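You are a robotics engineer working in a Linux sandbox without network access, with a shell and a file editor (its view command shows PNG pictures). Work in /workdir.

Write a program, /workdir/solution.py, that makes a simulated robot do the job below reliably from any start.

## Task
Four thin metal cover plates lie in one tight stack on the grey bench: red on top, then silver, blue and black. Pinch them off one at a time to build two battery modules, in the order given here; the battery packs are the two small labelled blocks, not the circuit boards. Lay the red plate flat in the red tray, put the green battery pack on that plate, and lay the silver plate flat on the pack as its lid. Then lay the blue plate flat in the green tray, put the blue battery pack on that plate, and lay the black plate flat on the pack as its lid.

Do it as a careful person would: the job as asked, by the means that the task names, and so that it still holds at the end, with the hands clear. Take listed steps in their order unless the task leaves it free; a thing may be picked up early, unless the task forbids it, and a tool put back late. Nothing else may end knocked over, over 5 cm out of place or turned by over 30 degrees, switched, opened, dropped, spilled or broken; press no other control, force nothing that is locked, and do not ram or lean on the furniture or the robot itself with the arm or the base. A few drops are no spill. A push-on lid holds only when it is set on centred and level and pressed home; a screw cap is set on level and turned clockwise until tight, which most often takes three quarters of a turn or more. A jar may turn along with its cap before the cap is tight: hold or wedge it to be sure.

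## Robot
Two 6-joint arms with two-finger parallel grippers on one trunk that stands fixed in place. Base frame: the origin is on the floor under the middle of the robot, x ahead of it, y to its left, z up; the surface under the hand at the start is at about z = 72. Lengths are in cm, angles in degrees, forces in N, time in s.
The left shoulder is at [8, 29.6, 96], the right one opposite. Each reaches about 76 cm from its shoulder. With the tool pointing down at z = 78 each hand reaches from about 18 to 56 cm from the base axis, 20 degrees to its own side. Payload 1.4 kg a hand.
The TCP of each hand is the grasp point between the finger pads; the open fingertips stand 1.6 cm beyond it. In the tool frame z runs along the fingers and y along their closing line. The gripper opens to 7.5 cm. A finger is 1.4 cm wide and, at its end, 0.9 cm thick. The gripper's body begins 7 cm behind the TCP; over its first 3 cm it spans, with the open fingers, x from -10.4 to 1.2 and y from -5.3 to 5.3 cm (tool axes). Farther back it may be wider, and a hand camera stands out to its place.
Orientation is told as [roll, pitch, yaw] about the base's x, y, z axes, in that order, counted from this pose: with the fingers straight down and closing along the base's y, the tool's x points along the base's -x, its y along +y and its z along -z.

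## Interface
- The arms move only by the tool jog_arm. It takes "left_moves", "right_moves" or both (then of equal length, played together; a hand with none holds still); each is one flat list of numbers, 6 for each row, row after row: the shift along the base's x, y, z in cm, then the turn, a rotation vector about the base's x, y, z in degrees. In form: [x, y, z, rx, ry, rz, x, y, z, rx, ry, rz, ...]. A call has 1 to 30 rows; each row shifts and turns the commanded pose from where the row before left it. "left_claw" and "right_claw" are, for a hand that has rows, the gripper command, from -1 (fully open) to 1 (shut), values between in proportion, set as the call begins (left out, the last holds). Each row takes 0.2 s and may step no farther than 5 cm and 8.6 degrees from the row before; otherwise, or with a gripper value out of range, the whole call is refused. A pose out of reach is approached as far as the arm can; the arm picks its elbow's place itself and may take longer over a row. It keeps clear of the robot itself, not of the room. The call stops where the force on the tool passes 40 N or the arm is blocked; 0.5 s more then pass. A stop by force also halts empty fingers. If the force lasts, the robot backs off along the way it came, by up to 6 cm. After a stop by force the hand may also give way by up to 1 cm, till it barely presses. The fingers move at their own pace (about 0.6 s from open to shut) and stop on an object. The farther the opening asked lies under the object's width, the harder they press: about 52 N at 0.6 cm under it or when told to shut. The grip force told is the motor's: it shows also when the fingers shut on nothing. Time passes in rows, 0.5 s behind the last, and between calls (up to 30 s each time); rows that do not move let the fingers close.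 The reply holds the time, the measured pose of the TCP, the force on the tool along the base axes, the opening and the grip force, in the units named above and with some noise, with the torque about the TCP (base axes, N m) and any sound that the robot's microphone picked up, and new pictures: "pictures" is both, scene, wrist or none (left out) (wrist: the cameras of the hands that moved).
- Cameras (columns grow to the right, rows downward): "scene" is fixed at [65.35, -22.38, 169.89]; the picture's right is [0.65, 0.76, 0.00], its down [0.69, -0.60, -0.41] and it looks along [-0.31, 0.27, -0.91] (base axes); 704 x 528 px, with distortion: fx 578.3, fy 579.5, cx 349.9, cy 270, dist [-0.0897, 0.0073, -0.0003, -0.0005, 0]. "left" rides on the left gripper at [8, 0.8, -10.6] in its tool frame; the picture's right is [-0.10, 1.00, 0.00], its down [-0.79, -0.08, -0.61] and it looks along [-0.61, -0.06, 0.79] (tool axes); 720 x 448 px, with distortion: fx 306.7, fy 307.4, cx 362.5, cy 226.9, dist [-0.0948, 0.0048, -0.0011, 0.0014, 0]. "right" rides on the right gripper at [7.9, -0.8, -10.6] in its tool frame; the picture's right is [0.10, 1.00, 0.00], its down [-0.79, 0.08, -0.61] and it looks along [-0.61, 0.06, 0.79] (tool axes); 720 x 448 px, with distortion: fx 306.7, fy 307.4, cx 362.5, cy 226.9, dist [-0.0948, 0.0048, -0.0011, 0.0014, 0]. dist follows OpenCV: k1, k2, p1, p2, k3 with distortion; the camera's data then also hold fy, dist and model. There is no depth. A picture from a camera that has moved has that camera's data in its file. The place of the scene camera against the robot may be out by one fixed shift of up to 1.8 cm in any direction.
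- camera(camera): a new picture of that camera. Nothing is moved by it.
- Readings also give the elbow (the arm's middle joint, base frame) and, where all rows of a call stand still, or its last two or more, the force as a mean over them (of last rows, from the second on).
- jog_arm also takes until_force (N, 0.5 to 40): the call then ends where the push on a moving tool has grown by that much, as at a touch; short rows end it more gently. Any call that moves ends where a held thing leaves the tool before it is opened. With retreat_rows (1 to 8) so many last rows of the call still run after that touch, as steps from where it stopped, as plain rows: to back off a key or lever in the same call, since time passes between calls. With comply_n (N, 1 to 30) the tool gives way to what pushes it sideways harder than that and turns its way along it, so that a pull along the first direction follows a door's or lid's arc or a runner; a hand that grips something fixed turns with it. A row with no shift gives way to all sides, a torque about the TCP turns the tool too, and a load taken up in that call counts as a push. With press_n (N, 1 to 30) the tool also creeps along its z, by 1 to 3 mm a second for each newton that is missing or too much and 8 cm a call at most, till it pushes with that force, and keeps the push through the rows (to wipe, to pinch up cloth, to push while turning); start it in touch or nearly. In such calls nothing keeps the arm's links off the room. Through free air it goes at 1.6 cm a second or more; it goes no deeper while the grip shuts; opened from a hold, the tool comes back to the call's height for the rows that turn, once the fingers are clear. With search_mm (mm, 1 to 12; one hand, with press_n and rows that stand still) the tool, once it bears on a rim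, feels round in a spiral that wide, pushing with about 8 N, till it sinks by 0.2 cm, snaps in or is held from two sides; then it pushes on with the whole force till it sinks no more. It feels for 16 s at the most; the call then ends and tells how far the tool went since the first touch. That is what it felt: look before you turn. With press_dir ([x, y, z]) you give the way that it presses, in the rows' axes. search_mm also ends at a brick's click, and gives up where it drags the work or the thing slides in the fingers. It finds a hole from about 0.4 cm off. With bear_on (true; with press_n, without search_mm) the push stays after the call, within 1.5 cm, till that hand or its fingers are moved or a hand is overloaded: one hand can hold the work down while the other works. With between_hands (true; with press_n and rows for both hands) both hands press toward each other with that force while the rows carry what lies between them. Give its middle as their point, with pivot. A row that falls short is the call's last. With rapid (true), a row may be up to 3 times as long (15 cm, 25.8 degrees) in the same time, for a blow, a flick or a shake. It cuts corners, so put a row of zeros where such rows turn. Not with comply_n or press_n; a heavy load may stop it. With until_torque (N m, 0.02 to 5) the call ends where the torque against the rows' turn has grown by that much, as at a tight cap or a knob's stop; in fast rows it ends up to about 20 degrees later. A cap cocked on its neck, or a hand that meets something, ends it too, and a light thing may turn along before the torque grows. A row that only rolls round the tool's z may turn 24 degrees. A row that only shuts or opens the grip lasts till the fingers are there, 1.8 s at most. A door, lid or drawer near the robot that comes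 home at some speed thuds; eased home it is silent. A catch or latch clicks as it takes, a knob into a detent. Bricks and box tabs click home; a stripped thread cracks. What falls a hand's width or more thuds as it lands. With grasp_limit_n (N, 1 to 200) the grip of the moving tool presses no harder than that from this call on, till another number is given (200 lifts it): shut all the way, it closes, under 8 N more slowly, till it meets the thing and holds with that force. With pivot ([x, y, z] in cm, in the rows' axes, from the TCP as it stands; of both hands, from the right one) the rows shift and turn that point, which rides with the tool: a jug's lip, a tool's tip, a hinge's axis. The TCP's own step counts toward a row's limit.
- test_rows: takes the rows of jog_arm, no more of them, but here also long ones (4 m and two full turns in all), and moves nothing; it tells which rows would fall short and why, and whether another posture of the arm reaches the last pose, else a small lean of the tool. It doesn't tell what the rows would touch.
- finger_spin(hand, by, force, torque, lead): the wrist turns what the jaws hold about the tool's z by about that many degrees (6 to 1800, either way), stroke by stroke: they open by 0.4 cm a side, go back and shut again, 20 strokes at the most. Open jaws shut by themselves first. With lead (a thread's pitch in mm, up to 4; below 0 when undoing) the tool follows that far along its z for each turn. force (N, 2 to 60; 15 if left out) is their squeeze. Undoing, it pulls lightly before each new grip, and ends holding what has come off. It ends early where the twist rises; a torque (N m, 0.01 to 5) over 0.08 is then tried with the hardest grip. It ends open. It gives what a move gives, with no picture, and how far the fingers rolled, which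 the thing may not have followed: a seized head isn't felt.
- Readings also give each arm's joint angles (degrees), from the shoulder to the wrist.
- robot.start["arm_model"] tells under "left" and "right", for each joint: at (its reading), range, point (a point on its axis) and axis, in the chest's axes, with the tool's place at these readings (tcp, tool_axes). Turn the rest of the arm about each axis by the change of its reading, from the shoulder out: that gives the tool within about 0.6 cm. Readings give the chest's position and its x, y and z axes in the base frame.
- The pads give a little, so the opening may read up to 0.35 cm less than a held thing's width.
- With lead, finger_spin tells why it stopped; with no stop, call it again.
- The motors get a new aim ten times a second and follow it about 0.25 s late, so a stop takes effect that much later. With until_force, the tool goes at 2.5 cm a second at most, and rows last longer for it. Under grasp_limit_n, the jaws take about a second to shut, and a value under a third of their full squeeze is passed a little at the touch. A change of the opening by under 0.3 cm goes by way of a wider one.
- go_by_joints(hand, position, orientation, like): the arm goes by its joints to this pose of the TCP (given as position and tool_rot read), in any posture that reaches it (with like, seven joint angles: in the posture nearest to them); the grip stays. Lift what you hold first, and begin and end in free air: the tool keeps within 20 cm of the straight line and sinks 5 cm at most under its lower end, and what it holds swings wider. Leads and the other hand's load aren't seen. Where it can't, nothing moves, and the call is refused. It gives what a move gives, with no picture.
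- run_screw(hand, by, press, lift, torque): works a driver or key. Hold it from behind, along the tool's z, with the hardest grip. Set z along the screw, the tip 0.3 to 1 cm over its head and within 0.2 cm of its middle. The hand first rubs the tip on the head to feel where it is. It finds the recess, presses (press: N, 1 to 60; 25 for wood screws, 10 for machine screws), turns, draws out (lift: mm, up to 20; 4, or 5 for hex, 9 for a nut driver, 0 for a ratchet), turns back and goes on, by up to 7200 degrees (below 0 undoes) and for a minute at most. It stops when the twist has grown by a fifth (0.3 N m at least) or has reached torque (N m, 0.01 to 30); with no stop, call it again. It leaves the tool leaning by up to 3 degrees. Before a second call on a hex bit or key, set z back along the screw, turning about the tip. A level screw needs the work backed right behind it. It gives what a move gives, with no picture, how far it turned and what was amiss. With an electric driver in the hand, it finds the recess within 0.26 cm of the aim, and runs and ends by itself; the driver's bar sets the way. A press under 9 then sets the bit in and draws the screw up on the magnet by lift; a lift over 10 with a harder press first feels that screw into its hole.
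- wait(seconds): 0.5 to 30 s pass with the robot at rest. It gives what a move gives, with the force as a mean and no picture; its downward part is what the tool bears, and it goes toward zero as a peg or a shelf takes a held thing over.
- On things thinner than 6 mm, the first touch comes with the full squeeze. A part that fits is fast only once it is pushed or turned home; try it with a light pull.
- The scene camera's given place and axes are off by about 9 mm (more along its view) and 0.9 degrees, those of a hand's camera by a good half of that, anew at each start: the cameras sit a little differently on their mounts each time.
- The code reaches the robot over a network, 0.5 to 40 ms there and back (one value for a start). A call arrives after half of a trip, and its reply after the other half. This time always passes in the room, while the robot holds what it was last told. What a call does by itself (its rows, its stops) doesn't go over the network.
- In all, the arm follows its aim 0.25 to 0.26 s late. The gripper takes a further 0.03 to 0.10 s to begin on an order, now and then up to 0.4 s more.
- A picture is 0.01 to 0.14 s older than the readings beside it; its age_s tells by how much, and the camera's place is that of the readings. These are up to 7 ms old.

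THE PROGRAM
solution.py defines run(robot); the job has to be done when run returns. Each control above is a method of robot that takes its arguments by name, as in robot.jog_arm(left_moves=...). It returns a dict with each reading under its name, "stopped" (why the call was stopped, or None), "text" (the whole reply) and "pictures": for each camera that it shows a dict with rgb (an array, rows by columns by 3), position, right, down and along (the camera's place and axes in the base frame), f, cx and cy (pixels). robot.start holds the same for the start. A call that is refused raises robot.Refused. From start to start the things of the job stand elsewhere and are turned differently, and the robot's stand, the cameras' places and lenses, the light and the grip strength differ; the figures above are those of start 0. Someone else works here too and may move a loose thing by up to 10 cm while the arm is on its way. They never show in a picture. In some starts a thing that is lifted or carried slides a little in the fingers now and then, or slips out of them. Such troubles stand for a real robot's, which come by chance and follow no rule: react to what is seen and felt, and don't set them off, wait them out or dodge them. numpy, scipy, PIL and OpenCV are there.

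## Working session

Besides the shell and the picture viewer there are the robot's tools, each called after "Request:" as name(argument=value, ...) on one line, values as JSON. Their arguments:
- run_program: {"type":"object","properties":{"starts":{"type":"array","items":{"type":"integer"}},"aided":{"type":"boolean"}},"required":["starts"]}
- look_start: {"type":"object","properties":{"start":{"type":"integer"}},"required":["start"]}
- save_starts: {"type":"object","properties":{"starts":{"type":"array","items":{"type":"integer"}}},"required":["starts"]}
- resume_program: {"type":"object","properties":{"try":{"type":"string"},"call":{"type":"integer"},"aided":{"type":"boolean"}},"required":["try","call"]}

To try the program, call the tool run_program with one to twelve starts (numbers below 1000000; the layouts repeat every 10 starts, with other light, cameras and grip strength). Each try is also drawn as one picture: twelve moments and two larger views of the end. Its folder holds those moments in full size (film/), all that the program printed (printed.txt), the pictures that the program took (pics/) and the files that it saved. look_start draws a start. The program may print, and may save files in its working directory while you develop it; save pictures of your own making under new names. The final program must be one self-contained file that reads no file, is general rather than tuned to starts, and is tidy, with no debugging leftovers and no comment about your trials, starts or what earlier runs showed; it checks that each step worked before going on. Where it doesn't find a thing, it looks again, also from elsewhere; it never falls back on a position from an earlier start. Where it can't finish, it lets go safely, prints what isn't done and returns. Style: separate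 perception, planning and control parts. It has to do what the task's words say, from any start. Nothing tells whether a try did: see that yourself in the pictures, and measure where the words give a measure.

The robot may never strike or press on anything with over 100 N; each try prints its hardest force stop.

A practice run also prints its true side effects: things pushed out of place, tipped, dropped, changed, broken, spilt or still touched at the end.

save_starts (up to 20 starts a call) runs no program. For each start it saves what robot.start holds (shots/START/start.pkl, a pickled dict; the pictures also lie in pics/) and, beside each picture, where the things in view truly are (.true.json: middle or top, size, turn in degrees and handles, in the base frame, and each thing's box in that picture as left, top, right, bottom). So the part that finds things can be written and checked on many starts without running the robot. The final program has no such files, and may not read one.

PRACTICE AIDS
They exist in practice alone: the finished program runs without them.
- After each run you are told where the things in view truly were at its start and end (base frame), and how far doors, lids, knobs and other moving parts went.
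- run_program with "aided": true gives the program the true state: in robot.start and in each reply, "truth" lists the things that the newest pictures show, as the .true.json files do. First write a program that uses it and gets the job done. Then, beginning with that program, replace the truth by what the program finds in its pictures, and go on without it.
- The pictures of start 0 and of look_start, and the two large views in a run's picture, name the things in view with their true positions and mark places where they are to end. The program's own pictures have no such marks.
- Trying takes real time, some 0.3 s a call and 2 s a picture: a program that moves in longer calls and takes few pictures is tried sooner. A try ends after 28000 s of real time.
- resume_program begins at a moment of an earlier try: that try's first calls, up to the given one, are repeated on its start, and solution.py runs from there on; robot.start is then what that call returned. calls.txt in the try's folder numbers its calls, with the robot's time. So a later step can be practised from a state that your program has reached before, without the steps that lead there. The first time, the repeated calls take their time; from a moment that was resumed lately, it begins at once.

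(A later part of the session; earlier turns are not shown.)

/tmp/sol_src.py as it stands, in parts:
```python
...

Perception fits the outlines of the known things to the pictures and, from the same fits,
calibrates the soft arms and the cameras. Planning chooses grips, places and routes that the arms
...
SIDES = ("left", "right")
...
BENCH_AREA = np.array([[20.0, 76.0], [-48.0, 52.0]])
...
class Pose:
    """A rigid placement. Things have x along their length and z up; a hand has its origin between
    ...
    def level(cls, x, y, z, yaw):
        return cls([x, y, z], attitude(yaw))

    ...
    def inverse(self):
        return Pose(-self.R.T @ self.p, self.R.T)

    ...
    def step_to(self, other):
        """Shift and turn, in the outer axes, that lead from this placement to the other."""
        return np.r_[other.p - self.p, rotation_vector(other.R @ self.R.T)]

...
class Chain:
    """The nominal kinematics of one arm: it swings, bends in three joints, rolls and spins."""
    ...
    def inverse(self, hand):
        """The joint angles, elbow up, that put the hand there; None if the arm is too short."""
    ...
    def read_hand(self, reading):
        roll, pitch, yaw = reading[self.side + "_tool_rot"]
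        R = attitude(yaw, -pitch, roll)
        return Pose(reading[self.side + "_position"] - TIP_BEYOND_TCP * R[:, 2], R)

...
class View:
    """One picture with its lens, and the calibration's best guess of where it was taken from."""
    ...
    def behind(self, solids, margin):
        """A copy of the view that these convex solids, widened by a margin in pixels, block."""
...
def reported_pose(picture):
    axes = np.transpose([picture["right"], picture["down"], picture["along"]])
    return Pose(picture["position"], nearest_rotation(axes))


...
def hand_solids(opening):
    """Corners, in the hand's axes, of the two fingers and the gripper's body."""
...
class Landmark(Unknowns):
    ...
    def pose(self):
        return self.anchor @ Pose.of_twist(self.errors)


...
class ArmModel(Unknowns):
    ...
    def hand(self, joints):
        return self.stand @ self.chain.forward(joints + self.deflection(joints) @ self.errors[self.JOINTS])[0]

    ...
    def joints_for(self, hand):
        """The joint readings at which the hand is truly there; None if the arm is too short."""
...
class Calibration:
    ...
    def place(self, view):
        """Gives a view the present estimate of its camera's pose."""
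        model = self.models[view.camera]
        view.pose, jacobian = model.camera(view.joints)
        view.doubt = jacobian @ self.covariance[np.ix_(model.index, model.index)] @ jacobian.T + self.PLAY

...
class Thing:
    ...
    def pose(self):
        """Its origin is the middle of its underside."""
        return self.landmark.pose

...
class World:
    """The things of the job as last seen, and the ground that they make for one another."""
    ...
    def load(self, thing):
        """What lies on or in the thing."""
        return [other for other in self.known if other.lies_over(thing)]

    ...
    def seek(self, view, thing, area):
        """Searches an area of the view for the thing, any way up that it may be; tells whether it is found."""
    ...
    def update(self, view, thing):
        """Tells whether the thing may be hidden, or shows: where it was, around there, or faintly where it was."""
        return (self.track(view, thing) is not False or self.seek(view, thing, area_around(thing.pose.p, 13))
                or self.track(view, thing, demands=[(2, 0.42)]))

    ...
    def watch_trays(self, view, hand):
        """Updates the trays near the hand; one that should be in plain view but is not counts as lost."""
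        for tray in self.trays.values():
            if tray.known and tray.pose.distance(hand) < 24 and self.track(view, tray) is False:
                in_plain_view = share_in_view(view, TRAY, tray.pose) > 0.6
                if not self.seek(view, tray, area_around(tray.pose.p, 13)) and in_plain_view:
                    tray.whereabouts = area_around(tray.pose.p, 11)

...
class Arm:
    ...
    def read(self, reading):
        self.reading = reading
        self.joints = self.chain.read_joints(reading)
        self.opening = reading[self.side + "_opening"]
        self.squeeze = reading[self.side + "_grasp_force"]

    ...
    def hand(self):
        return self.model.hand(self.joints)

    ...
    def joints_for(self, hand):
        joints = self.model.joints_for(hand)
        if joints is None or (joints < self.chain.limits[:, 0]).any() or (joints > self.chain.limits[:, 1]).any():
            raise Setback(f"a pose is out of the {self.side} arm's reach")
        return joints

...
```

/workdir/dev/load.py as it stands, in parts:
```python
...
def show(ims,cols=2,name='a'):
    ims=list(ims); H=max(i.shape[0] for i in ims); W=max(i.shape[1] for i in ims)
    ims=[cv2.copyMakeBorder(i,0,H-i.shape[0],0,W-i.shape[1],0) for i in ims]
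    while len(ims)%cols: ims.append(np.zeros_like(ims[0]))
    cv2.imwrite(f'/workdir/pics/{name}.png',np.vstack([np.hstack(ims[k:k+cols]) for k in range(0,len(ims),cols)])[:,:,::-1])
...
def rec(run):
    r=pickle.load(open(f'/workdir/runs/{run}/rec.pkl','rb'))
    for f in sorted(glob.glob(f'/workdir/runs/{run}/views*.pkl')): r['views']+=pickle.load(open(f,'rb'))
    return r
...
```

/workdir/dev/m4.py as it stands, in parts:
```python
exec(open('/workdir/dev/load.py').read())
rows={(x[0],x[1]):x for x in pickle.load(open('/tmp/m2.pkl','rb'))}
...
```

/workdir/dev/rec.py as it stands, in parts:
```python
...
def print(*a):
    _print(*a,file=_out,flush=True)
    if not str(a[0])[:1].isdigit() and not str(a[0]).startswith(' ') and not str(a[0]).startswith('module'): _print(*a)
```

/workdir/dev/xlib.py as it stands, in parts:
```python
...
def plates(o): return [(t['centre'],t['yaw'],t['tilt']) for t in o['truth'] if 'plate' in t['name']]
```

```bash
cd /workdir && cat > dev/rp.py <<'E'
exec(open('/workdir/dev/load.py').read())
def pic(f):
    d=json.load(open(f)); d['rgb']=cv2.imread(f[:-4]+'png')[:,:,::-1].copy(); return d
def replay_start(run,ref):
    st=rec(ref)['start']
    return st
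def views_of(run,st):
    chains={s:Chain(st,s) for s in SIDES}
    mounts={s:chains[s].read_hand(st).inverse@reported_pose(st['pictures'][s]) for s in SIDES}
    for f in sorted(glob.glob(f'/workdir/runs/{run}/pics/*.json')):
        n,cam=os.path.basename(f)[:-5].split('_')[:2]
        if n=='000' or 'true' in cam: continue
        p=pic(f); j=None
        if cam!='scene': j=chains[cam].inverse(reported_pose(p)@mounts[cam].inverse)
        yield int(n),View(cam,p,j),p['rgb']
E
python3 - <<'E'
exec(open('/workdir/dev/rp.py').read())
st=rec('027_start200')['start']; W=World(st); C=W.calibration; m=C.models['right']
red=W.plates['red']
for n,v,rgb in views_of('026_start200',st):
    C.place(v)
    if v.camera=='scene':
        if n<10:
            for t in [*W.trays.values(),*W.packs.values(),red]: W.seek(v,t,BENCH_AREA)
        continue
    mm=C.models[v.camera]; hand=mm.hand(v.joints)
    v=v.behind([hand@s for s in hand_solids(6.2 if n>35 else 7.5)],7)
    W.watch_trays(v,hand)
    ok=W.update(v,red) if n>35 else None
    if v.camera=='right':
        h=Pose.level(*red.pose.p[:2],72.7,-90)
        print(n,ok,red.pose.p,'%.0f'%red.pose.tilt,'J',m.errors[:9],'S',m.errors[9:15],'inv',h.step_to(m.hand(m.joints_for(h)))[:3])
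E
```

```text
24 None [ 43.14 -27.06  72.6 ] 0 J [ 0.3   0.1  -0.03 -1.94  0.37 -0.18 -0.01  0.   -0.  ] S [-1.04  0.29 -0.25 -0.33 -0.16  0.43] inv [ 0.   -0.01  0.  ]
26 None [ 43.28 -26.96  72.6 ] 0 J [ 0.07  0.26 -0.47 -2.   -0.02 -0.93 -0.01  0.07  0.01] S [-1.34  0.2  -0.   -0.88  0.04  0.1 ] inv [ 0.   -0.01  0.  ]
29 None [ 43.18 -26.8   72.6 ] 0 J [ 0.28  0.12  0.44 -2.53  0.33 -0.34 -0.08 -0.16 -0.13] S [-1.25 -0.07  0.13 -0.57 -0.2   0.41] inv [ 0.   -0.01  0.  ]
31 None [ 43.21 -26.9   72.6 ] 0 J [ 0.2   0.29  1.06 -2.84  0.64 -0.73 -0.01 -0.04 -0.05] S [-1.25  0.08  0.31 -0.14 -0.29  0.29] inv [ 0.   -0.01  0.  ]
34 None [ 43.21 -26.91  72.6 ] 0 J [ 0.18  0.3   1.14 -2.82  0.69 -0.8   0.01 -0.03 -0.05] S [-1.23  0.1   0.29 -0.06 -0.3   0.26] inv [ 0.   -0.01  0.  ]
38 True [ 43.23 -26.87  72.6 ] 0 J [ 0.17  0.51  1.09 -2.78  0.64 -0.86 -0.03 -0.05 -0.06] S [-1.23  0.09  0.21  0.12 -0.54  0.24] inv [ 0.   -0.01  0.  ]
40 True [ 43.22 -26.79  72.6 ] 0 J [ 0.17  0.55  1.07 -2.79  0.5  -0.82 -0.06 -0.1  -0.07] S [-1.23  0.07  0.19  0.09 -0.65  0.25] inv [ 0.   -0.01  0.  ]
56 True [ 43.22 -26.8   72.6 ] 0 J [ 0.17  0.6   1.   -2.72  0.49 -0.85 -0.09 -0.12 -0.09] S [-1.23  0.07  0.15  0.13 -0.73  0.24] inv [ 0.   -0.01  0.  ]
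75 True [ 43.24 -26.93  72.59] 0 J [ 0.11  0.68  0.82 -2.51  0.46 -1.02 -0.26 -0.19 -0.07] S [-1.26  0.13  0.02  0.15 -0.95  0.15] inv [ 0.   -0.01 -0.  ]
77 True [ 43.24 -26.97  72.59] 0 J [ 0.11  0.64  0.74 -2.38  0.5  -1.03 -0.35 -0.24 -0.03] S [-1.26  0.14 -0.08  0.18 -1.04  0.15] inv [ 0.   -0.01 -0.  ]
91 True [ 43.23 -26.97  72.59] 0 J [ 0.12  0.66  0.7  -2.31  0.51 -1.01 -0.39 -0.25 -0.01] S [-1.26  0.14 -0.12  0.21 -1.09  0.17] inv [ 0.   -0.01 -0.  ]
106 True [ 43.21 -26.98  72.59] 0 J [ 0.11  0.75  0.77 -2.45  0.49 -1.02 -0.39 -0.23  0.  ] S [-1.26  0.13 -0.06  0.22 -1.12  0.16] inv [ 0.   -0.01 -0.  ]
108 True [ 43.22 -26.97  72.59] 0 J [ 0.11  0.74  0.73 -2.42  0.46 -1.02 -0.41 -0.25 -0.  ] S [-1.26  0.13 -0.08  0.22 -1.14  0.16] inv [ 0.   -0.01 -0.  ]
121 True [ 43.23 -26.97  72.59] 0 J [ 0.11  0.72  0.64 -2.31  0.45 -1.03 -0.42 -0.29 -0.02] S [-1.26  0.13 -0.14  0.22 -1.17  0.15] inv [ 0.   -0.01 -0.  ]
136 True [ 43.2  -26.98  72.59] 0 J [ 0.08  0.85  0.7  -2.41  0.5  -1.13 -0.46 -0.27 -0.01] S [-1.26  0.17 -0.08  0.27 -1.24  0.11] inv [ 0.   -0.01 -0.  ]
138 True [ 43.2  -27.    72.58] 0 J [ 0.06  0.82  0.69 -2.4   0.51 -1.2  -0.46 -0.28 -0.01] S [-1.27  0.18 -0.08  0.26 -1.23  0.08] inv [ 0.   -0.01 -0.  ]
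151 True [ 43.2  -27.01  72.58] 0 J [ 0.03  0.77  0.62 -2.29  0.5  -1.27 -0.49 -0.33 -0.03] S [-1.26  0.21 -0.13  0.26 -1.24  0.04] inv [ 0.   -0.01 -0.  ]
175 True [ 43.2  -27.    72.58] 0 J [ 0.03  0.79  0.61 -2.28  0.52 -1.28 -0.49 -0.33 -0.03] S [-1.26  0.22 -0.12  0.27 -1.25  0.04] inv [ 0.   -0.01 -0.  ]
177 True [ 43.2  -27.03  72.58] 0 J [ 0.02  0.75  0.56 -2.24  0.54 -1.32 -0.53 -0.37 -0.03] S [-1.28  0.23 -0.14  0.28 -1.24  0.02] inv [ 0.   -0.01 -0.  ]
190 True [ 43.19 -27.03  72.58] 0 J [ 0.02  0.81  0.63 -2.37  0.54 -1.3  -0.52 -0.34 -0.02] S [-1.29  0.22 -0.08  0.29 -1.2   0.03] inv [ 0.   -0.01 -0.  ]
203 True [ 43.31 -27.    72.58] 0 J [ 0.11  0.57  0.16 -2.18  0.49 -0.97 -0.43 -0.4  -0.05] S [-1.37  0.1  -0.14  0.1  -0.78  0.16] inv [ 0.   -0.01 -0.  ]
205 True [ 43.34 -27.01  72.58] 0 J [ 0.11  0.73  0.   -2.13  0.51 -0.98 -0.47 -0.4  -0.01] S [-1.39  0.11 -0.15  0.14 -0.84  0.16] inv [ 0.   -0.01 -0.  ]
215 True [ 45.62 -31.14  72.6 ] 0 J [ 0.11  0.69  0.02 -2.13  0.5  -0.97 -0.44 -0.4  -0.02] S [-1.39  0.1  -0.15  0.11 -0.81  0.16] inv [-0.   -0.01 -0.  ]
217 True [ 45.62 -31.12  72.6 ] 0 J [ 0.11  0.64  0.03 -2.11  0.49 -0.97 -0.41 -0.38 -0.02] S [-1.39  0.1  -0.17  0.09 -0.78  0.16] inv [-0.   -0.01 -0.  ]
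221 True [ 45.68 -31.54  72.6 ] 0 J [ 0.11  0.62  0.04 -2.11  0.5  -0.97 -0.41 -0.38 -0.02] S [-1.39  0.1  -0.17  0.08 -0.77  0.16] inv [-0.   -0.01 -0.  ]
223 True [ 45.68 -31.54  72.6 ] 0 J [ 0.11  0.6   0.04 -2.1   0.52 -0.97 -0.41 -0.38 -0.01] S [-1.39  0.11 -0.18  0.08 -0.76  0.16] inv [-0.   -0.01 -0.  ]
237 False [ 45.68 -31.54  72.6 ] 0 J [ 0.11  0.6   0.04 -2.1   0.52 -0.97 -0.41 -0.38 -0.01] S [-1.39  0.11 -0.18  0.08 -0.76  0.16] inv [-0.   -0.01 -0.  ]
243 True [ 45.67 -31.53  72.6 ] 0 J [ 0.12  0.56  0.07 -2.15  0.54 -0.96 -0.43 -0.39 -0.01] S [-1.39  0.11 -0.16  0.09 -0.73  0.17] inv [-0.   -0.01 -0.  ]
246 True [ 45.66 -31.43  72.61] 0 J [ 0.11  0.52  0.1  -2.13  0.54 -0.99 -0.43 -0.41 -0.03] S [-1.38  0.13 -0.17  0.1  -0.73  0.15] inv [-0.   -0.01 -0.  ]
249 True [ 45.66 -31.42  72.61] 0 J [ 0.12  0.51  0.11 -2.15  0.56 -0.96 -0.43 -0.4  -0.02] S [-1.38  0.13 -0.16  0.09 -0.71  0.17] inv [-0.   -0.01 -0.  ]
252 True [ 45.64 -31.35  72.61] 0 J [ 0.13  0.49  0.02 -2.06  0.56 -0.93 -0.44 -0.4  -0.02] S [-1.38  0.13 -0.2   0.09 -0.7   0.19] inv [-0.   -0.01 -0.  ]
272 True [ 45.66 -31.4   72.61] 0 J [ 0.13  0.39  0.2  -2.21  0.57 -0.94 -0.42 -0.37  0.01] S [-1.38  0.13 -0.12  0.05 -0.64  0.18] inv [-0.   -0.01 -0.  ]
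284 True [ 45.67 -31.41  72.61] 0 J [ 0.13  0.35  0.24 -2.23  0.57 -0.93 -0.42 -0.39  0.01] S [-1.37  0.13 -0.12  0.06 -0.62  0.19] inv [-0.   -0.01 -0.  ]
286 True [ 45.68 -31.41  72.61] 0 J [ 0.14  0.38  0.28 -2.29  0.6  -0.92 -0.42 -0.38  0.02] S [-1.36  0.14 -0.09  0.08 -0.62  0.2 ] inv [-0.   -0.01 -0.  ]
299 True [ 45.7  -31.4   72.61] 0 J [ 0.14  0.41  0.34 -2.36  0.6  -0.91 -0.4  -0.32  0.05] S [-1.37  0.13 -0.06  0.07 -0.61  0.2 ] inv [ 0.   -0.01 -0.  ]
305 True [ 45.71 -31.39  72.61] 0 J [ 0.14  0.39  0.28 -2.32  0.61 -0.91 -0.43 -0.34  0.04] S [-1.38  0.14 -0.07  0.07 -0.6   0.2 ] inv [ 0.   -0.01 -0.  ]
307 True [ 45.71 -31.37  72.61] 0 J [ 0.13  0.37  0.27 -2.29  0.61 -0.94 -0.42 -0.35  0.03] S [-1.37  0.16 -0.09  0.07 -0.6   0.19] inv [ 0.   -0.01 -0.  ]
311 False [ 45.71 -31.37  72.61] 0 J [ 0.13  0.37  0.27 -2.29  0.61 -0.94 -0.42 -0.35  0.03] S [-1.37  0.16 -0.09  0.07 -0.6   0.19] inv [ 0.   -0.01 -0.  ]
314 True [ 43.7  -39.03  72.6 ] 0 J [ 0.13  0.24  0.32 -2.25  0.6  -0.94 -0.35 -0.32  0.03] S [-1.36  0.16 -0.11  0.01 -0.52  0.19] inv [-0.   -0.01 -0.  ]
316 True [ 43.69 -39.07  72.59] 0 J [ 0.13  0.08  0.38 -2.18  0.57 -0.95 -0.28 -0.27  0.02] S [-1.35  0.17 -0.15 -0.07 -0.42  0.18] inv [-0.   -0.01 -0.  ]
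320 True [ 43.73 -39.03  72.58] 0 J [ 0.13  0.02  0.37 -2.2   0.52 -0.94 -0.29 -0.23  0.02] S [-1.36  0.16 -0.14 -0.16 -0.35  0.19] inv [-0.   -0.01 -0.  ]
322 True [ 43.76 -39.02  72.57] 0 J [ 0.13 -0.11  0.4  -2.23  0.43 -0.95 -0.3  -0.21  0.01] S [-1.35  0.15 -0.11 -0.27 -0.25  0.18] inv [-0.   -0.01 -0.  ]
340 True [ 43.79 -39.02  72.56] 0 J [ 0.11 -0.28  0.45 -2.28  0.33 -0.99 -0.31 -0.21  0.03] S [-1.34  0.14 -0.08 -0.39 -0.13  0.16] inv [-0.   -0.01 -0.  ]
367 True [ 43.79 -39.05  72.55] 0 J [ 0.09 -0.2   0.42 -2.26  0.29 -1.05 -0.3  -0.21 -0.03] S [-1.35  0.17 -0.07 -0.41 -0.17  0.13] inv [-0.   -0.01 -0.  ]
369 True [ 43.78 -39.08  72.55] 0 J [ 0.09 -0.15  0.4  -2.25  0.27 -1.08 -0.31 -0.21 -0.03] S [-1.35  0.19 -0.06 -0.44 -0.19  0.12] inv [-0.   -0.01 -0.  ]
387 True [ 43.77 -39.1   72.54] 0 J [ 0.07 -0.17  0.46 -2.33  0.25 -1.14 -0.34 -0.23 -0.02] S [-1.36  0.22 -0.   -0.46 -0.18  0.09] inv [-0.   -0.01 -0.  ]
415 True [ 43.78 -39.1   72.53] 0 J [ 0.06 -0.14  0.45 -2.32  0.23 -1.19 -0.34 -0.27 -0.08] S [-1.35  0.24  0.02 -0.47 -0.2   0.07] inv [-0.   -0.01 -0.  ]
417 True [ 43.79 -39.08  72.52] 0 J [ 0.05 -0.09  0.45 -2.36  0.21 -1.22 -0.35 -0.29 -0.1 ] S [-1.35  0.28  0.05 -0.49 -0.21  0.06] inv [-0.   -0.01 -0.  ]
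434 True [ 43.77 -39.07  72.52] 0 J [ 0.04 -0.09  0.49 -2.43  0.19 -1.26 -0.38 -0.3  -0.08] S [-1.37  0.32  0.1  -0.51 -0.2   0.05] inv [-0.   -0.01 -0.  ]
446 True [ 44.67 -39.17  72.59] 0 J [ 0.03 -0.1   0.49 -2.43  0.15 -1.28 -0.37 -0.29 -0.1 ] S [-1.36  0.3   0.1  -0.54 -0.19  0.04] inv [-0.   -0.01 -0.  ]
448 True [ 44.73 -39.13  72.59] 0 J [ 0.02 -0.15  0.5  -2.44  0.08 -1.32 -0.34 -0.29 -0.12] S [-1.36  0.31  0.1  -0.6  -0.16  0.02] inv [-0.   -0.01 -0.  ]
460 True [ 44.76 -39.13  72.58] 0 J [ 0.01 -0.21  0.53 -2.45  0.02 -1.35 -0.35 -0.3  -0.13] S [-1.34  0.31  0.12 -0.65 -0.14  0.  ] inv [-0.   -0.01 -0.  ]
489 True [ 44.78 -39.18  72.57] 0 J [-0.   -0.17  0.47 -2.41 -0.03 -1.38 -0.34 -0.31 -0.17] S [-1.35  0.32  0.11 -0.68 -0.16 -0.01] inv [-0.   -0.01 -0.  ]
491 True [ 44.79 -39.21  72.56] 0 J [-0.   -0.13  0.44 -2.4  -0.06 -1.39 -0.33 -0.32 -0.17] S [-1.35  0.34  0.11 -0.71 -0.17 -0.01] inv [-0.   -0.01 -0.  ]
508 True [ 44.91 -39.57  72.59] 0 J [-0.01 -0.15  0.45 -2.44 -0.07 -1.4  -0.36 -0.35 -0.15] S [-1.35  0.32  0.14 -0.73 -0.16 -0.02] inv [-0.   -0.01 -0.  ]
533 True [ 44.74 -39.5   72.58] 0 J [-0.01 -0.2   0.54 -2.43 -0.11 -1.39 -0.34 -0.3  -0.21] S [-1.33  0.32  0.15 -0.76 -0.18 -0.02] inv [-0.   -0.01 -0.  ]
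535 True [ 44.62 -39.49  72.57] 0 J [-0.01 -0.34  0.61 -2.38 -0.14 -1.4  -0.32 -0.28 -0.21] S [-1.33  0.33  0.13 -0.79 -0.14 -0.03] inv [-0.   -0.01 -0.  ]
543 True [ 44.05 -44.    72.6 ] 0 J [-0.02 -0.29  0.58 -2.4  -0.13 -1.4  -0.35 -0.29 -0.21] S [-1.33  0.32  0.13 -0.78 -0.18 -0.03] inv [-0.   -0.01 -0.  ]
545 True [ 44.04 -43.99  72.6 ] 0 J [-0.02 -0.25  0.56 -2.4  -0.13 -1.4  -0.36 -0.3  -0.22] S [-1.34  0.32  0.13 -0.77 -0.21 -0.03] inv [-0.   -0.01 -0.  ]
548 True [ 44.01 -44.01  72.61] 0 J [-0.02 -0.17  0.53 -2.4  -0.13 -1.42 -0.37 -0.33 -0.23] S [-1.34  0.32  0.14 -0.75 -0.27 -0.04] inv [-0.   -0.01 -0.  ]
550 True [ 44.01 -44.02  72.6 ] 0 J [-0.03 -0.13  0.51 -2.4  -0.15 -1.43 -0.37 -0.34 -0.25] S [-1.34  0.32  0.15 -0.75 -0.3  -0.05] inv [-0.   -0.01 -0.  ]
563 True [ 44.04 -44.    72.6 ] 0 J [-0.03 -0.11  0.55 -2.45 -0.19 -1.43 -0.35 -0.31 -0.24] S [-1.34  0.32  0.18 -0.77 -0.3  -0.05] inv [-0.   -0.01 -0.  ]
```

```bash
cd /workdir && cat > solution.py <<'E'
def run(robot):
    def say(t, o):
        print(t, o["right_position"], o["right_tool_rot"], o["right_contact_force"], o["right_opening"], o["right_grasp_force"], o["right_joint angles"])
    say("start", robot.start)
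    for _ in range(3):
        say("down", robot.jog_arm(right_moves=[-0.34,0.01,-0.54,0,0.75,0]+[0]*6))
E
python3 - <<'E'
exec(open('/workdir/dev/load.py').read())
r=rec('027_start200')
for i in (34,35,36,40,41,42,47,48,49):
    n,k,o=r['log'][i-1]; print(i,o['right_position'],o['right_tool_rot'],o['right_joint angles'],np.reshape(k['right_moves'],(-1,6)).sum(0))
E
grep -n 'give' runs/027_start200/out.txt | head
```

```text
34 [44.79, -26.73, 74.62] [1.0, 0.5, -91.0] [-1.9, 42.1, 0.0, 104.0, 33.0, 89.5, 89.0] [ 0.82  0.15 -2.31 -0.12 -2.66  0.11]
35 [44.63, -26.74, 74.31] [0.5, 0.5, -91.0] [-1.9, 42.6, 0.0, 104.0, 32.9, 89.5, 89.0] [-0.33  0.01 -0.54  0.03  0.86 -0.  ]
36 [44.63, -26.74, 74.27] [0.2, 0.5, -91.0] [-1.9, 42.8, 0.0, 103.7, 33.3, 89.5, 89.1] [-0.34  0.01 -0.54  0.03  0.86 -0.  ]
40 [43.54, -26.76, 74.49] [-4.0, 0.4, -91.0] [-1.9, 43.6, 0.0, 101.5, 38.9, 89.7, 89.1] [-1.81  0.04 -1.97 -0.01  5.68 -0.09]
41 [43.49, -26.78, 74.34] [-4.0, 0.5, -91.1] [-2.0, 43.8, 0.0, 101.7, 38.5, 89.6, 89.1] [-0.35  0.01 -0.54  0.03  0.89 -0.  ]
42 [43.49, -26.77, 74.32] [-4.1, 0.5, -91.1] [-2.0, 43.9, 0.0, 101.6, 38.6, 89.6, 89.1] [-0.35  0.01 -0.54  0.03  0.89  0.  ]
47 [43.91, -26.8, 74.1] [-2.1, 0.5, -91.1] [-2.0, 43.5, 0.0, 102.9, 35.7, 89.6, 89.1] [ 0.14 -0.12 -2.05 -0.18 -1.39 -0.06]
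48 [44.16, -26.8, 74.2] [-1.5, 0.4, -91.0] [-2.0, 43.3, 0.0, 102.9, 35.3, 89.6, 89.1] [ 0.06 -0.04  0.03 -0.06 -0.12 -0.02]
49 [44.03, -26.8, 74.13] [-1.7, 0.4, -91.1] [-2.0, 43.3, 0.0, 103.1, 35.3, 89.6, 89.1] [0. 0. 0. 0. 0. 0.]
23:    give 0.06
24:    give 0.07
31:    give 0.08
43:    give 0.05
49:    give 0.06
61:    give 0.03
62:    give 0.03
70:    give 0.03
81:    give 0.02
82:    give 0.03
```

Request:
resume_program(try="026_start200", call=40)

```text
start 200: the program ran to its end; ended at 86 s after 3 calls; force stops 0; side effects: plate is still touched; picture: runs/031_start200/film.png
truly, at the start (base frame, cm): aluminium plate middle [44.0, -27.0, 72.7], turned -90.0 degrees; red rework tray middle [46.4, 4.5, 73.2], turned 173.0 degrees; battery pack middle [43.0, 22.5, 73.1], turned -158.0 degrees; aluminium plate middle [44.0, -27.0, 72.5], turned -90.0 degrees; aluminium plate middle [44.0, -27.0, 72.3], turned -90.0 degrees; green pass tray middle [42.0, -13.0, 73.2], turned 0.0 degrees; battery pack middle [56.1, 25.4, 73.1], turned -132.0 degrees; aluminium plate middle [44.0, -27.0, 72.1], turned -90.0 degrees; circuit board middle [58.0, -27.0, 72.9], turned -86.0 degrees
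truly, at the end (base frame, cm): aluminium plate middle [44.0, -27.0, 72.7], turned -90.0 degrees; red rework tray middle [46.4, 4.5, 73.2], turned 173.0 degrees; battery pack middle [43.0, 22.5, 73.1], turned -158.0 degrees; aluminium plate middle [44.0, -27.0, 72.5], turned -90.0 degrees; aluminium plate middle [44.0, -27.0, 72.3], turned -90.0 degrees; green pass tray middle [42.0, -13.0, 73.2], turned 0.0 degrees; battery pack middle [56.1, 25.4, 73.1], turned -132.0 degrees; aluminium plate middle [44.0, -27.0, 72.1], turned -90.0 degrees; circuit board middle [58.0, -27.0, 72.9], turned -86.0 degrees; hex key middle [65.5, -31.0, 72.2], turned -85.0 degrees; test button middle [59.2, -44.0, 77.2], slid to -0.0 (shut 0.0, open 0.4); flash button middle [59.2, -49.0, 77.2], slid to -0.0 (shut 0.0, open 0.4); engrave button middle [65.0, 45.0, 78.7], slid to -0.0 (shut 0.0, open 0.4); main switch middle [65.0, 55.0, 79.1], turned to 0.0 degrees (shut 0.0, open 90.0); inspect button middle [65.0, 37.0, 78.7], slid to -0.0 (shut 0.0, open 0.4); sprung pin bed middle [73.0, -52.0, 76.8], slid to -0.0 (shut 0.0, open 0.1)
truly, parts that move: engrave button slides from 0 (shut) to 4 (open) mm: -0 at the start, -0 to -0 on the way, -0 at the end; main switch turns from 0 (shut) to 90 (open) degrees: 0 at the start, 0 to 0 on the way, 0 at the end; inspect button slides from 0 (shut) to 4 (open) mm: -0 at the start, -0 to -0 on the way, -0 at the end; flash button slides from 0 (shut) to 4 (open) mm: -0 at the start, -0 to -0 on the way, -0 at the end; test button slides from 0 (shut) to 4 (open) mm: -0 at the start, -0 to -0 on the way, -0 at the end; tester lid clamp turns from 0 (shut) to 90 (open) degrees: 90 at the start, 90 to 90 on the way, 90 at the end; kitchen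 scale tare button slides from 0 (shut) to 2 (open) mm: -0 at the start, -0 to -0 on the way, -0 at the end; reset button slides from 0 (shut) to 4 (open) mm: -0 at the start, -0 to -0 on the way, -0 at the end
start [43.52, -26.9, 74.47] [-4.0, 0.2, -91.3] [-0.3, -1.0, 2.3] 4.42 0.0 [-2.1, 43.7, 0.0, 101.5, 38.8, 89.8, 89.2]
down [43.52, -26.94, 74.32] [-3.9, 0.3, -91.4] [-0.4, -0.8, 4.6] 4.42 0.0 [-2.1, 43.7, 0.0, 101.8, 38.3, 89.8, 89.2]
down [43.5, -26.91, 74.29] [-4.0, 0.3, -91.4] [-3.2, -0.2, 6.9] 4.4 0.1 [-2.1, 43.8, 0.0, 101.7, 38.5, 89.7, 89.3]
down [43.53, -26.92, 74.27] [-4.1, 0.4, -91.4] [-2.6, -1.7, 14.5] 4.36 0.1 [-2.2, 44.0, 0.0, 101.5, 38.7, 89.7, 89.2]
```

View /workdir/runs/026_start203/film.png

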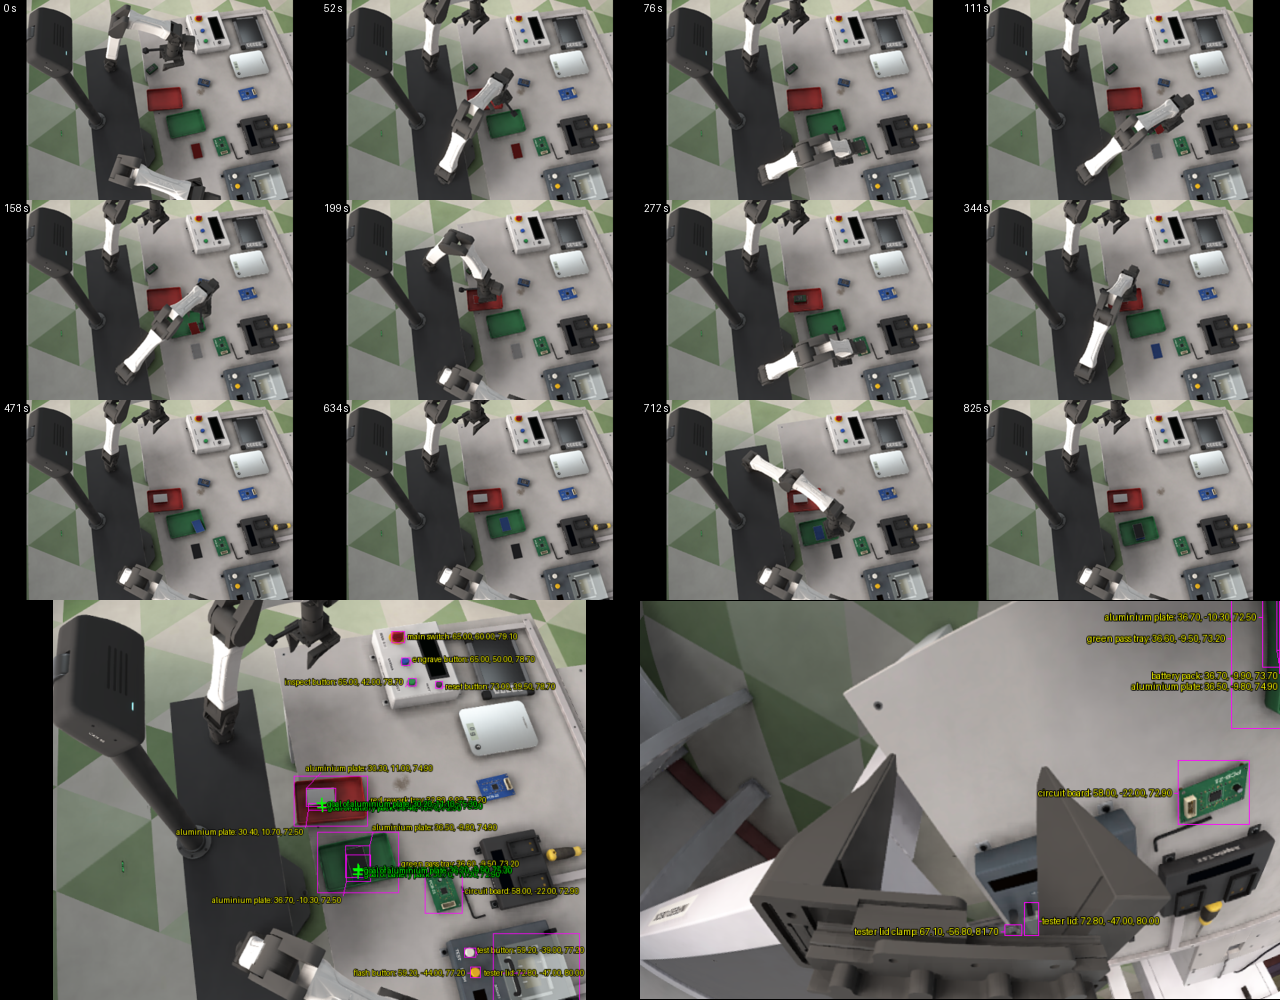

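```bash
cd /workdir && ls runs/026_start203/pics/*.png | xargs -n1 basename | tr '\n' ' '; python3 - <<'E'
exec(open('/workdir/dev/load.py').read())
fs=sorted(glob.glob('runs/026_start203/pics/*_scene.png'))
ims=[]
for f in fs:
    im=cv2.imread(f)[:,:,::-1][130:450,100:500].copy(); cv2.putText(im,os.path.basename(f)[:3],(3,18),0,.6,(255,255,0),2); ims.append(im)
show(ims,4,'b')
E
```

```text
000_left.png 000_right.png 000_scene.png 006_scene.png 010_left.png 012_left.png 015_left.png 017_left.png 020_left.png 025_right.png 027_right.png 030_right.png 032_right.png 035_right.png 039_right.png 041_right.png 057_right.png 067_right.png 075_right.png 078_right.png 082_scene.png 086_right.png 088_right.png 097_right.png 100_right.png 105_left.png 108_left.png 115_left.png 122_left.png 132_left.png 136_left.png 139_left.png 141_left.png 148_left.png 158_left.png 163_right.png 166_right.png 169_right.png 183_right.png 192_right.png 195_right.png 197_right.png 211_right.png 221_right.png 223_right.png 233_right.png 236_right.png 239_right.png 252_right.png 267_right.png 269_right.png 283_right.png 295_right.png 302_right.png 304_right.png 307_scene.png 310_right.png 312_right.png 321_right.png 323_right.png 326_right.png 328_right.png 334_right.png 343_right.png 345_right.png 349_left.png 353_left.png 355_left.png 363_left.png 365_left.png 370_left.png 380_left.png 385_right.png 387_right.png 389_scene.png 392_right.png 394_right.png 402_right.png 404_right.png 409_left.png 412_left.png 414_left.png 424_left.png 427_left.png 436_left.png 440_right.png 443_right.png 446_right.png 459_right.png 467_right.png 477_right.png 480_left.png 483_right.png 
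```

View /workdir/pics/b.png

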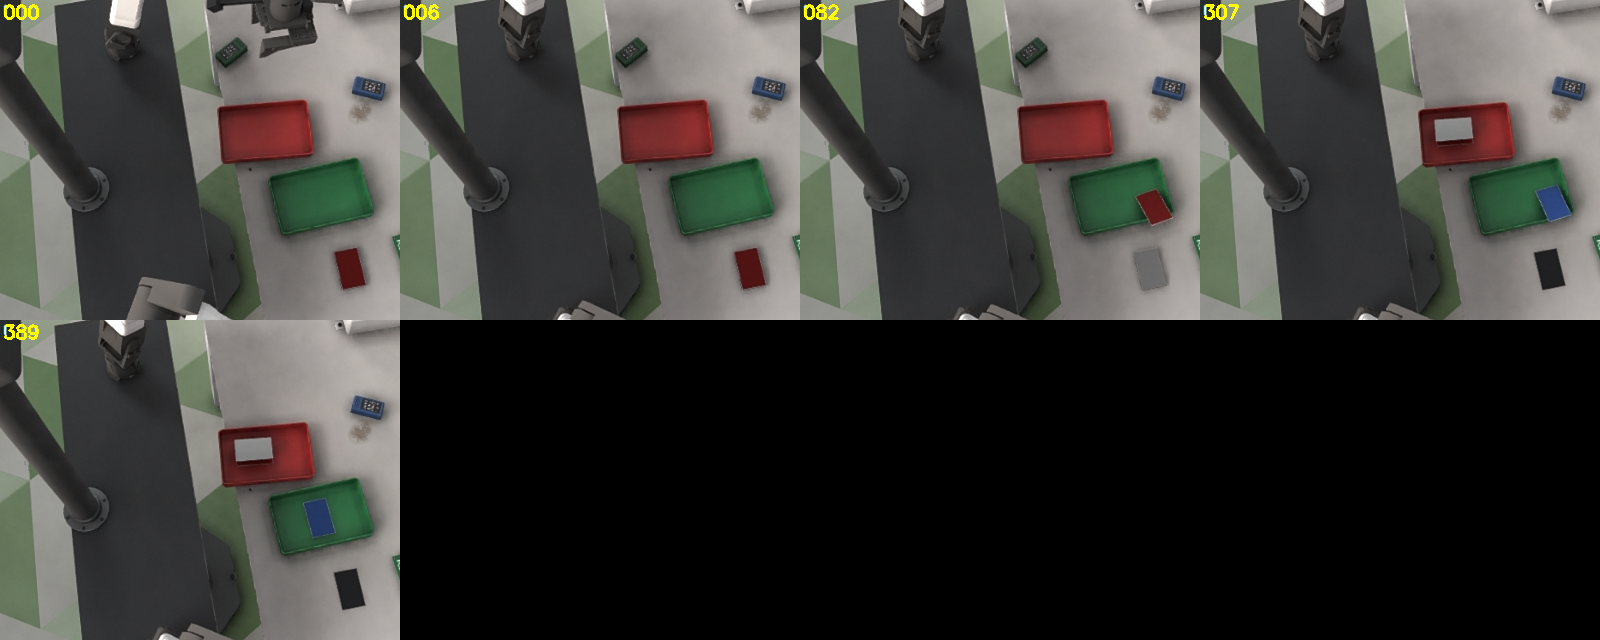

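```bash
cd /workdir && cat > dev/pp.py <<'E'
exec(open('/workdir/dev/load.py').read())
run=sys.argv[1]; ims=[]
for n in sys.argv[2:]:
    f=glob.glob(f'/workdir/runs/{run}/pics/{int(n):03d}_*.png')[0]
    im=cv2.resize(cv2.imread(f)[:,:,::-1],(540,336),interpolation=cv2.INTER_AREA); cv2.putText(im,os.path.basename(f)[:-4],(3,18),0,.6,(255,255,0),2); ims.append(im)
show(ims,3)
E
python3 dev/pp.py 026_start203 343 345 380 385 387 392 394 402 404; sed -n '335,372p' runs/026_start203/calls.txt | awk '{printf "%s:%s%s ", $1, $2, ($4=="camera"?"C":"")}'
```

```text
335:611.7 336:612.6 337:612.6C 338:617.8 339:622.2 340:622.9 341:622.9C 342:626.5 343:626.5C 344:633.6 345:633.6C 346:641.0 347:642.3 348:642.3C 349:645.5 350:645.5C 351:648.6 352:649.5 353:651.4 354:652.6 355:655.1 356:658.9 357:660.0 358:660.0C 359:665.6 360:665.6C 361:673.4 362:679.4 363:680.1 364:680.1C 365:684.8 366:685.7 367:685.7C 368:688.4 369:688.4C 370:691.7 371:694.2 372:696.8 
```

View /workdir/pics/a.png

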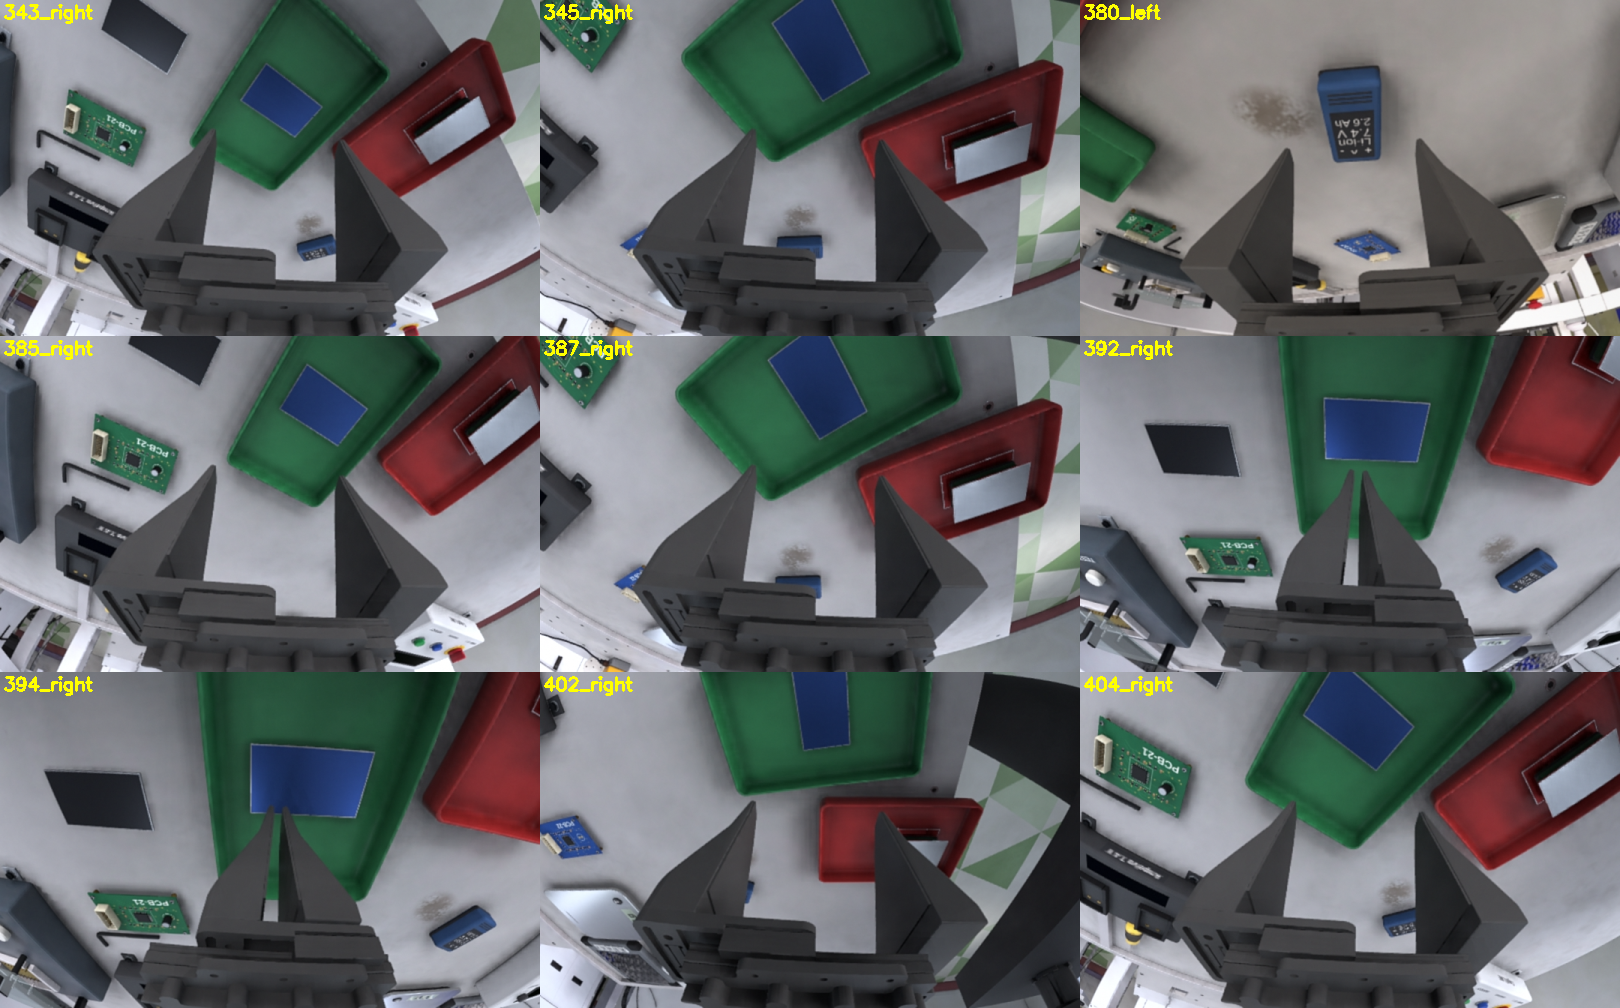

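Request:
save_starts(starts=[200,203,206])

```text
shots/200: start.pkl, pics/000_scene.true.json, pics/000_right.true.json, pics/000_left.true.json
shots/203: start.pkl, pics/000_scene.true.json, pics/000_right.true.json, pics/000_left.true.json
shots/206: start.pkl, pics/000_scene.true.json, pics/000_right.true.json, pics/000_left.true.json
```

```bash
cd /workdir && python3 dev/pp.py 026_start203 349 353 355 363 365 370
```

```text
(no output)
```

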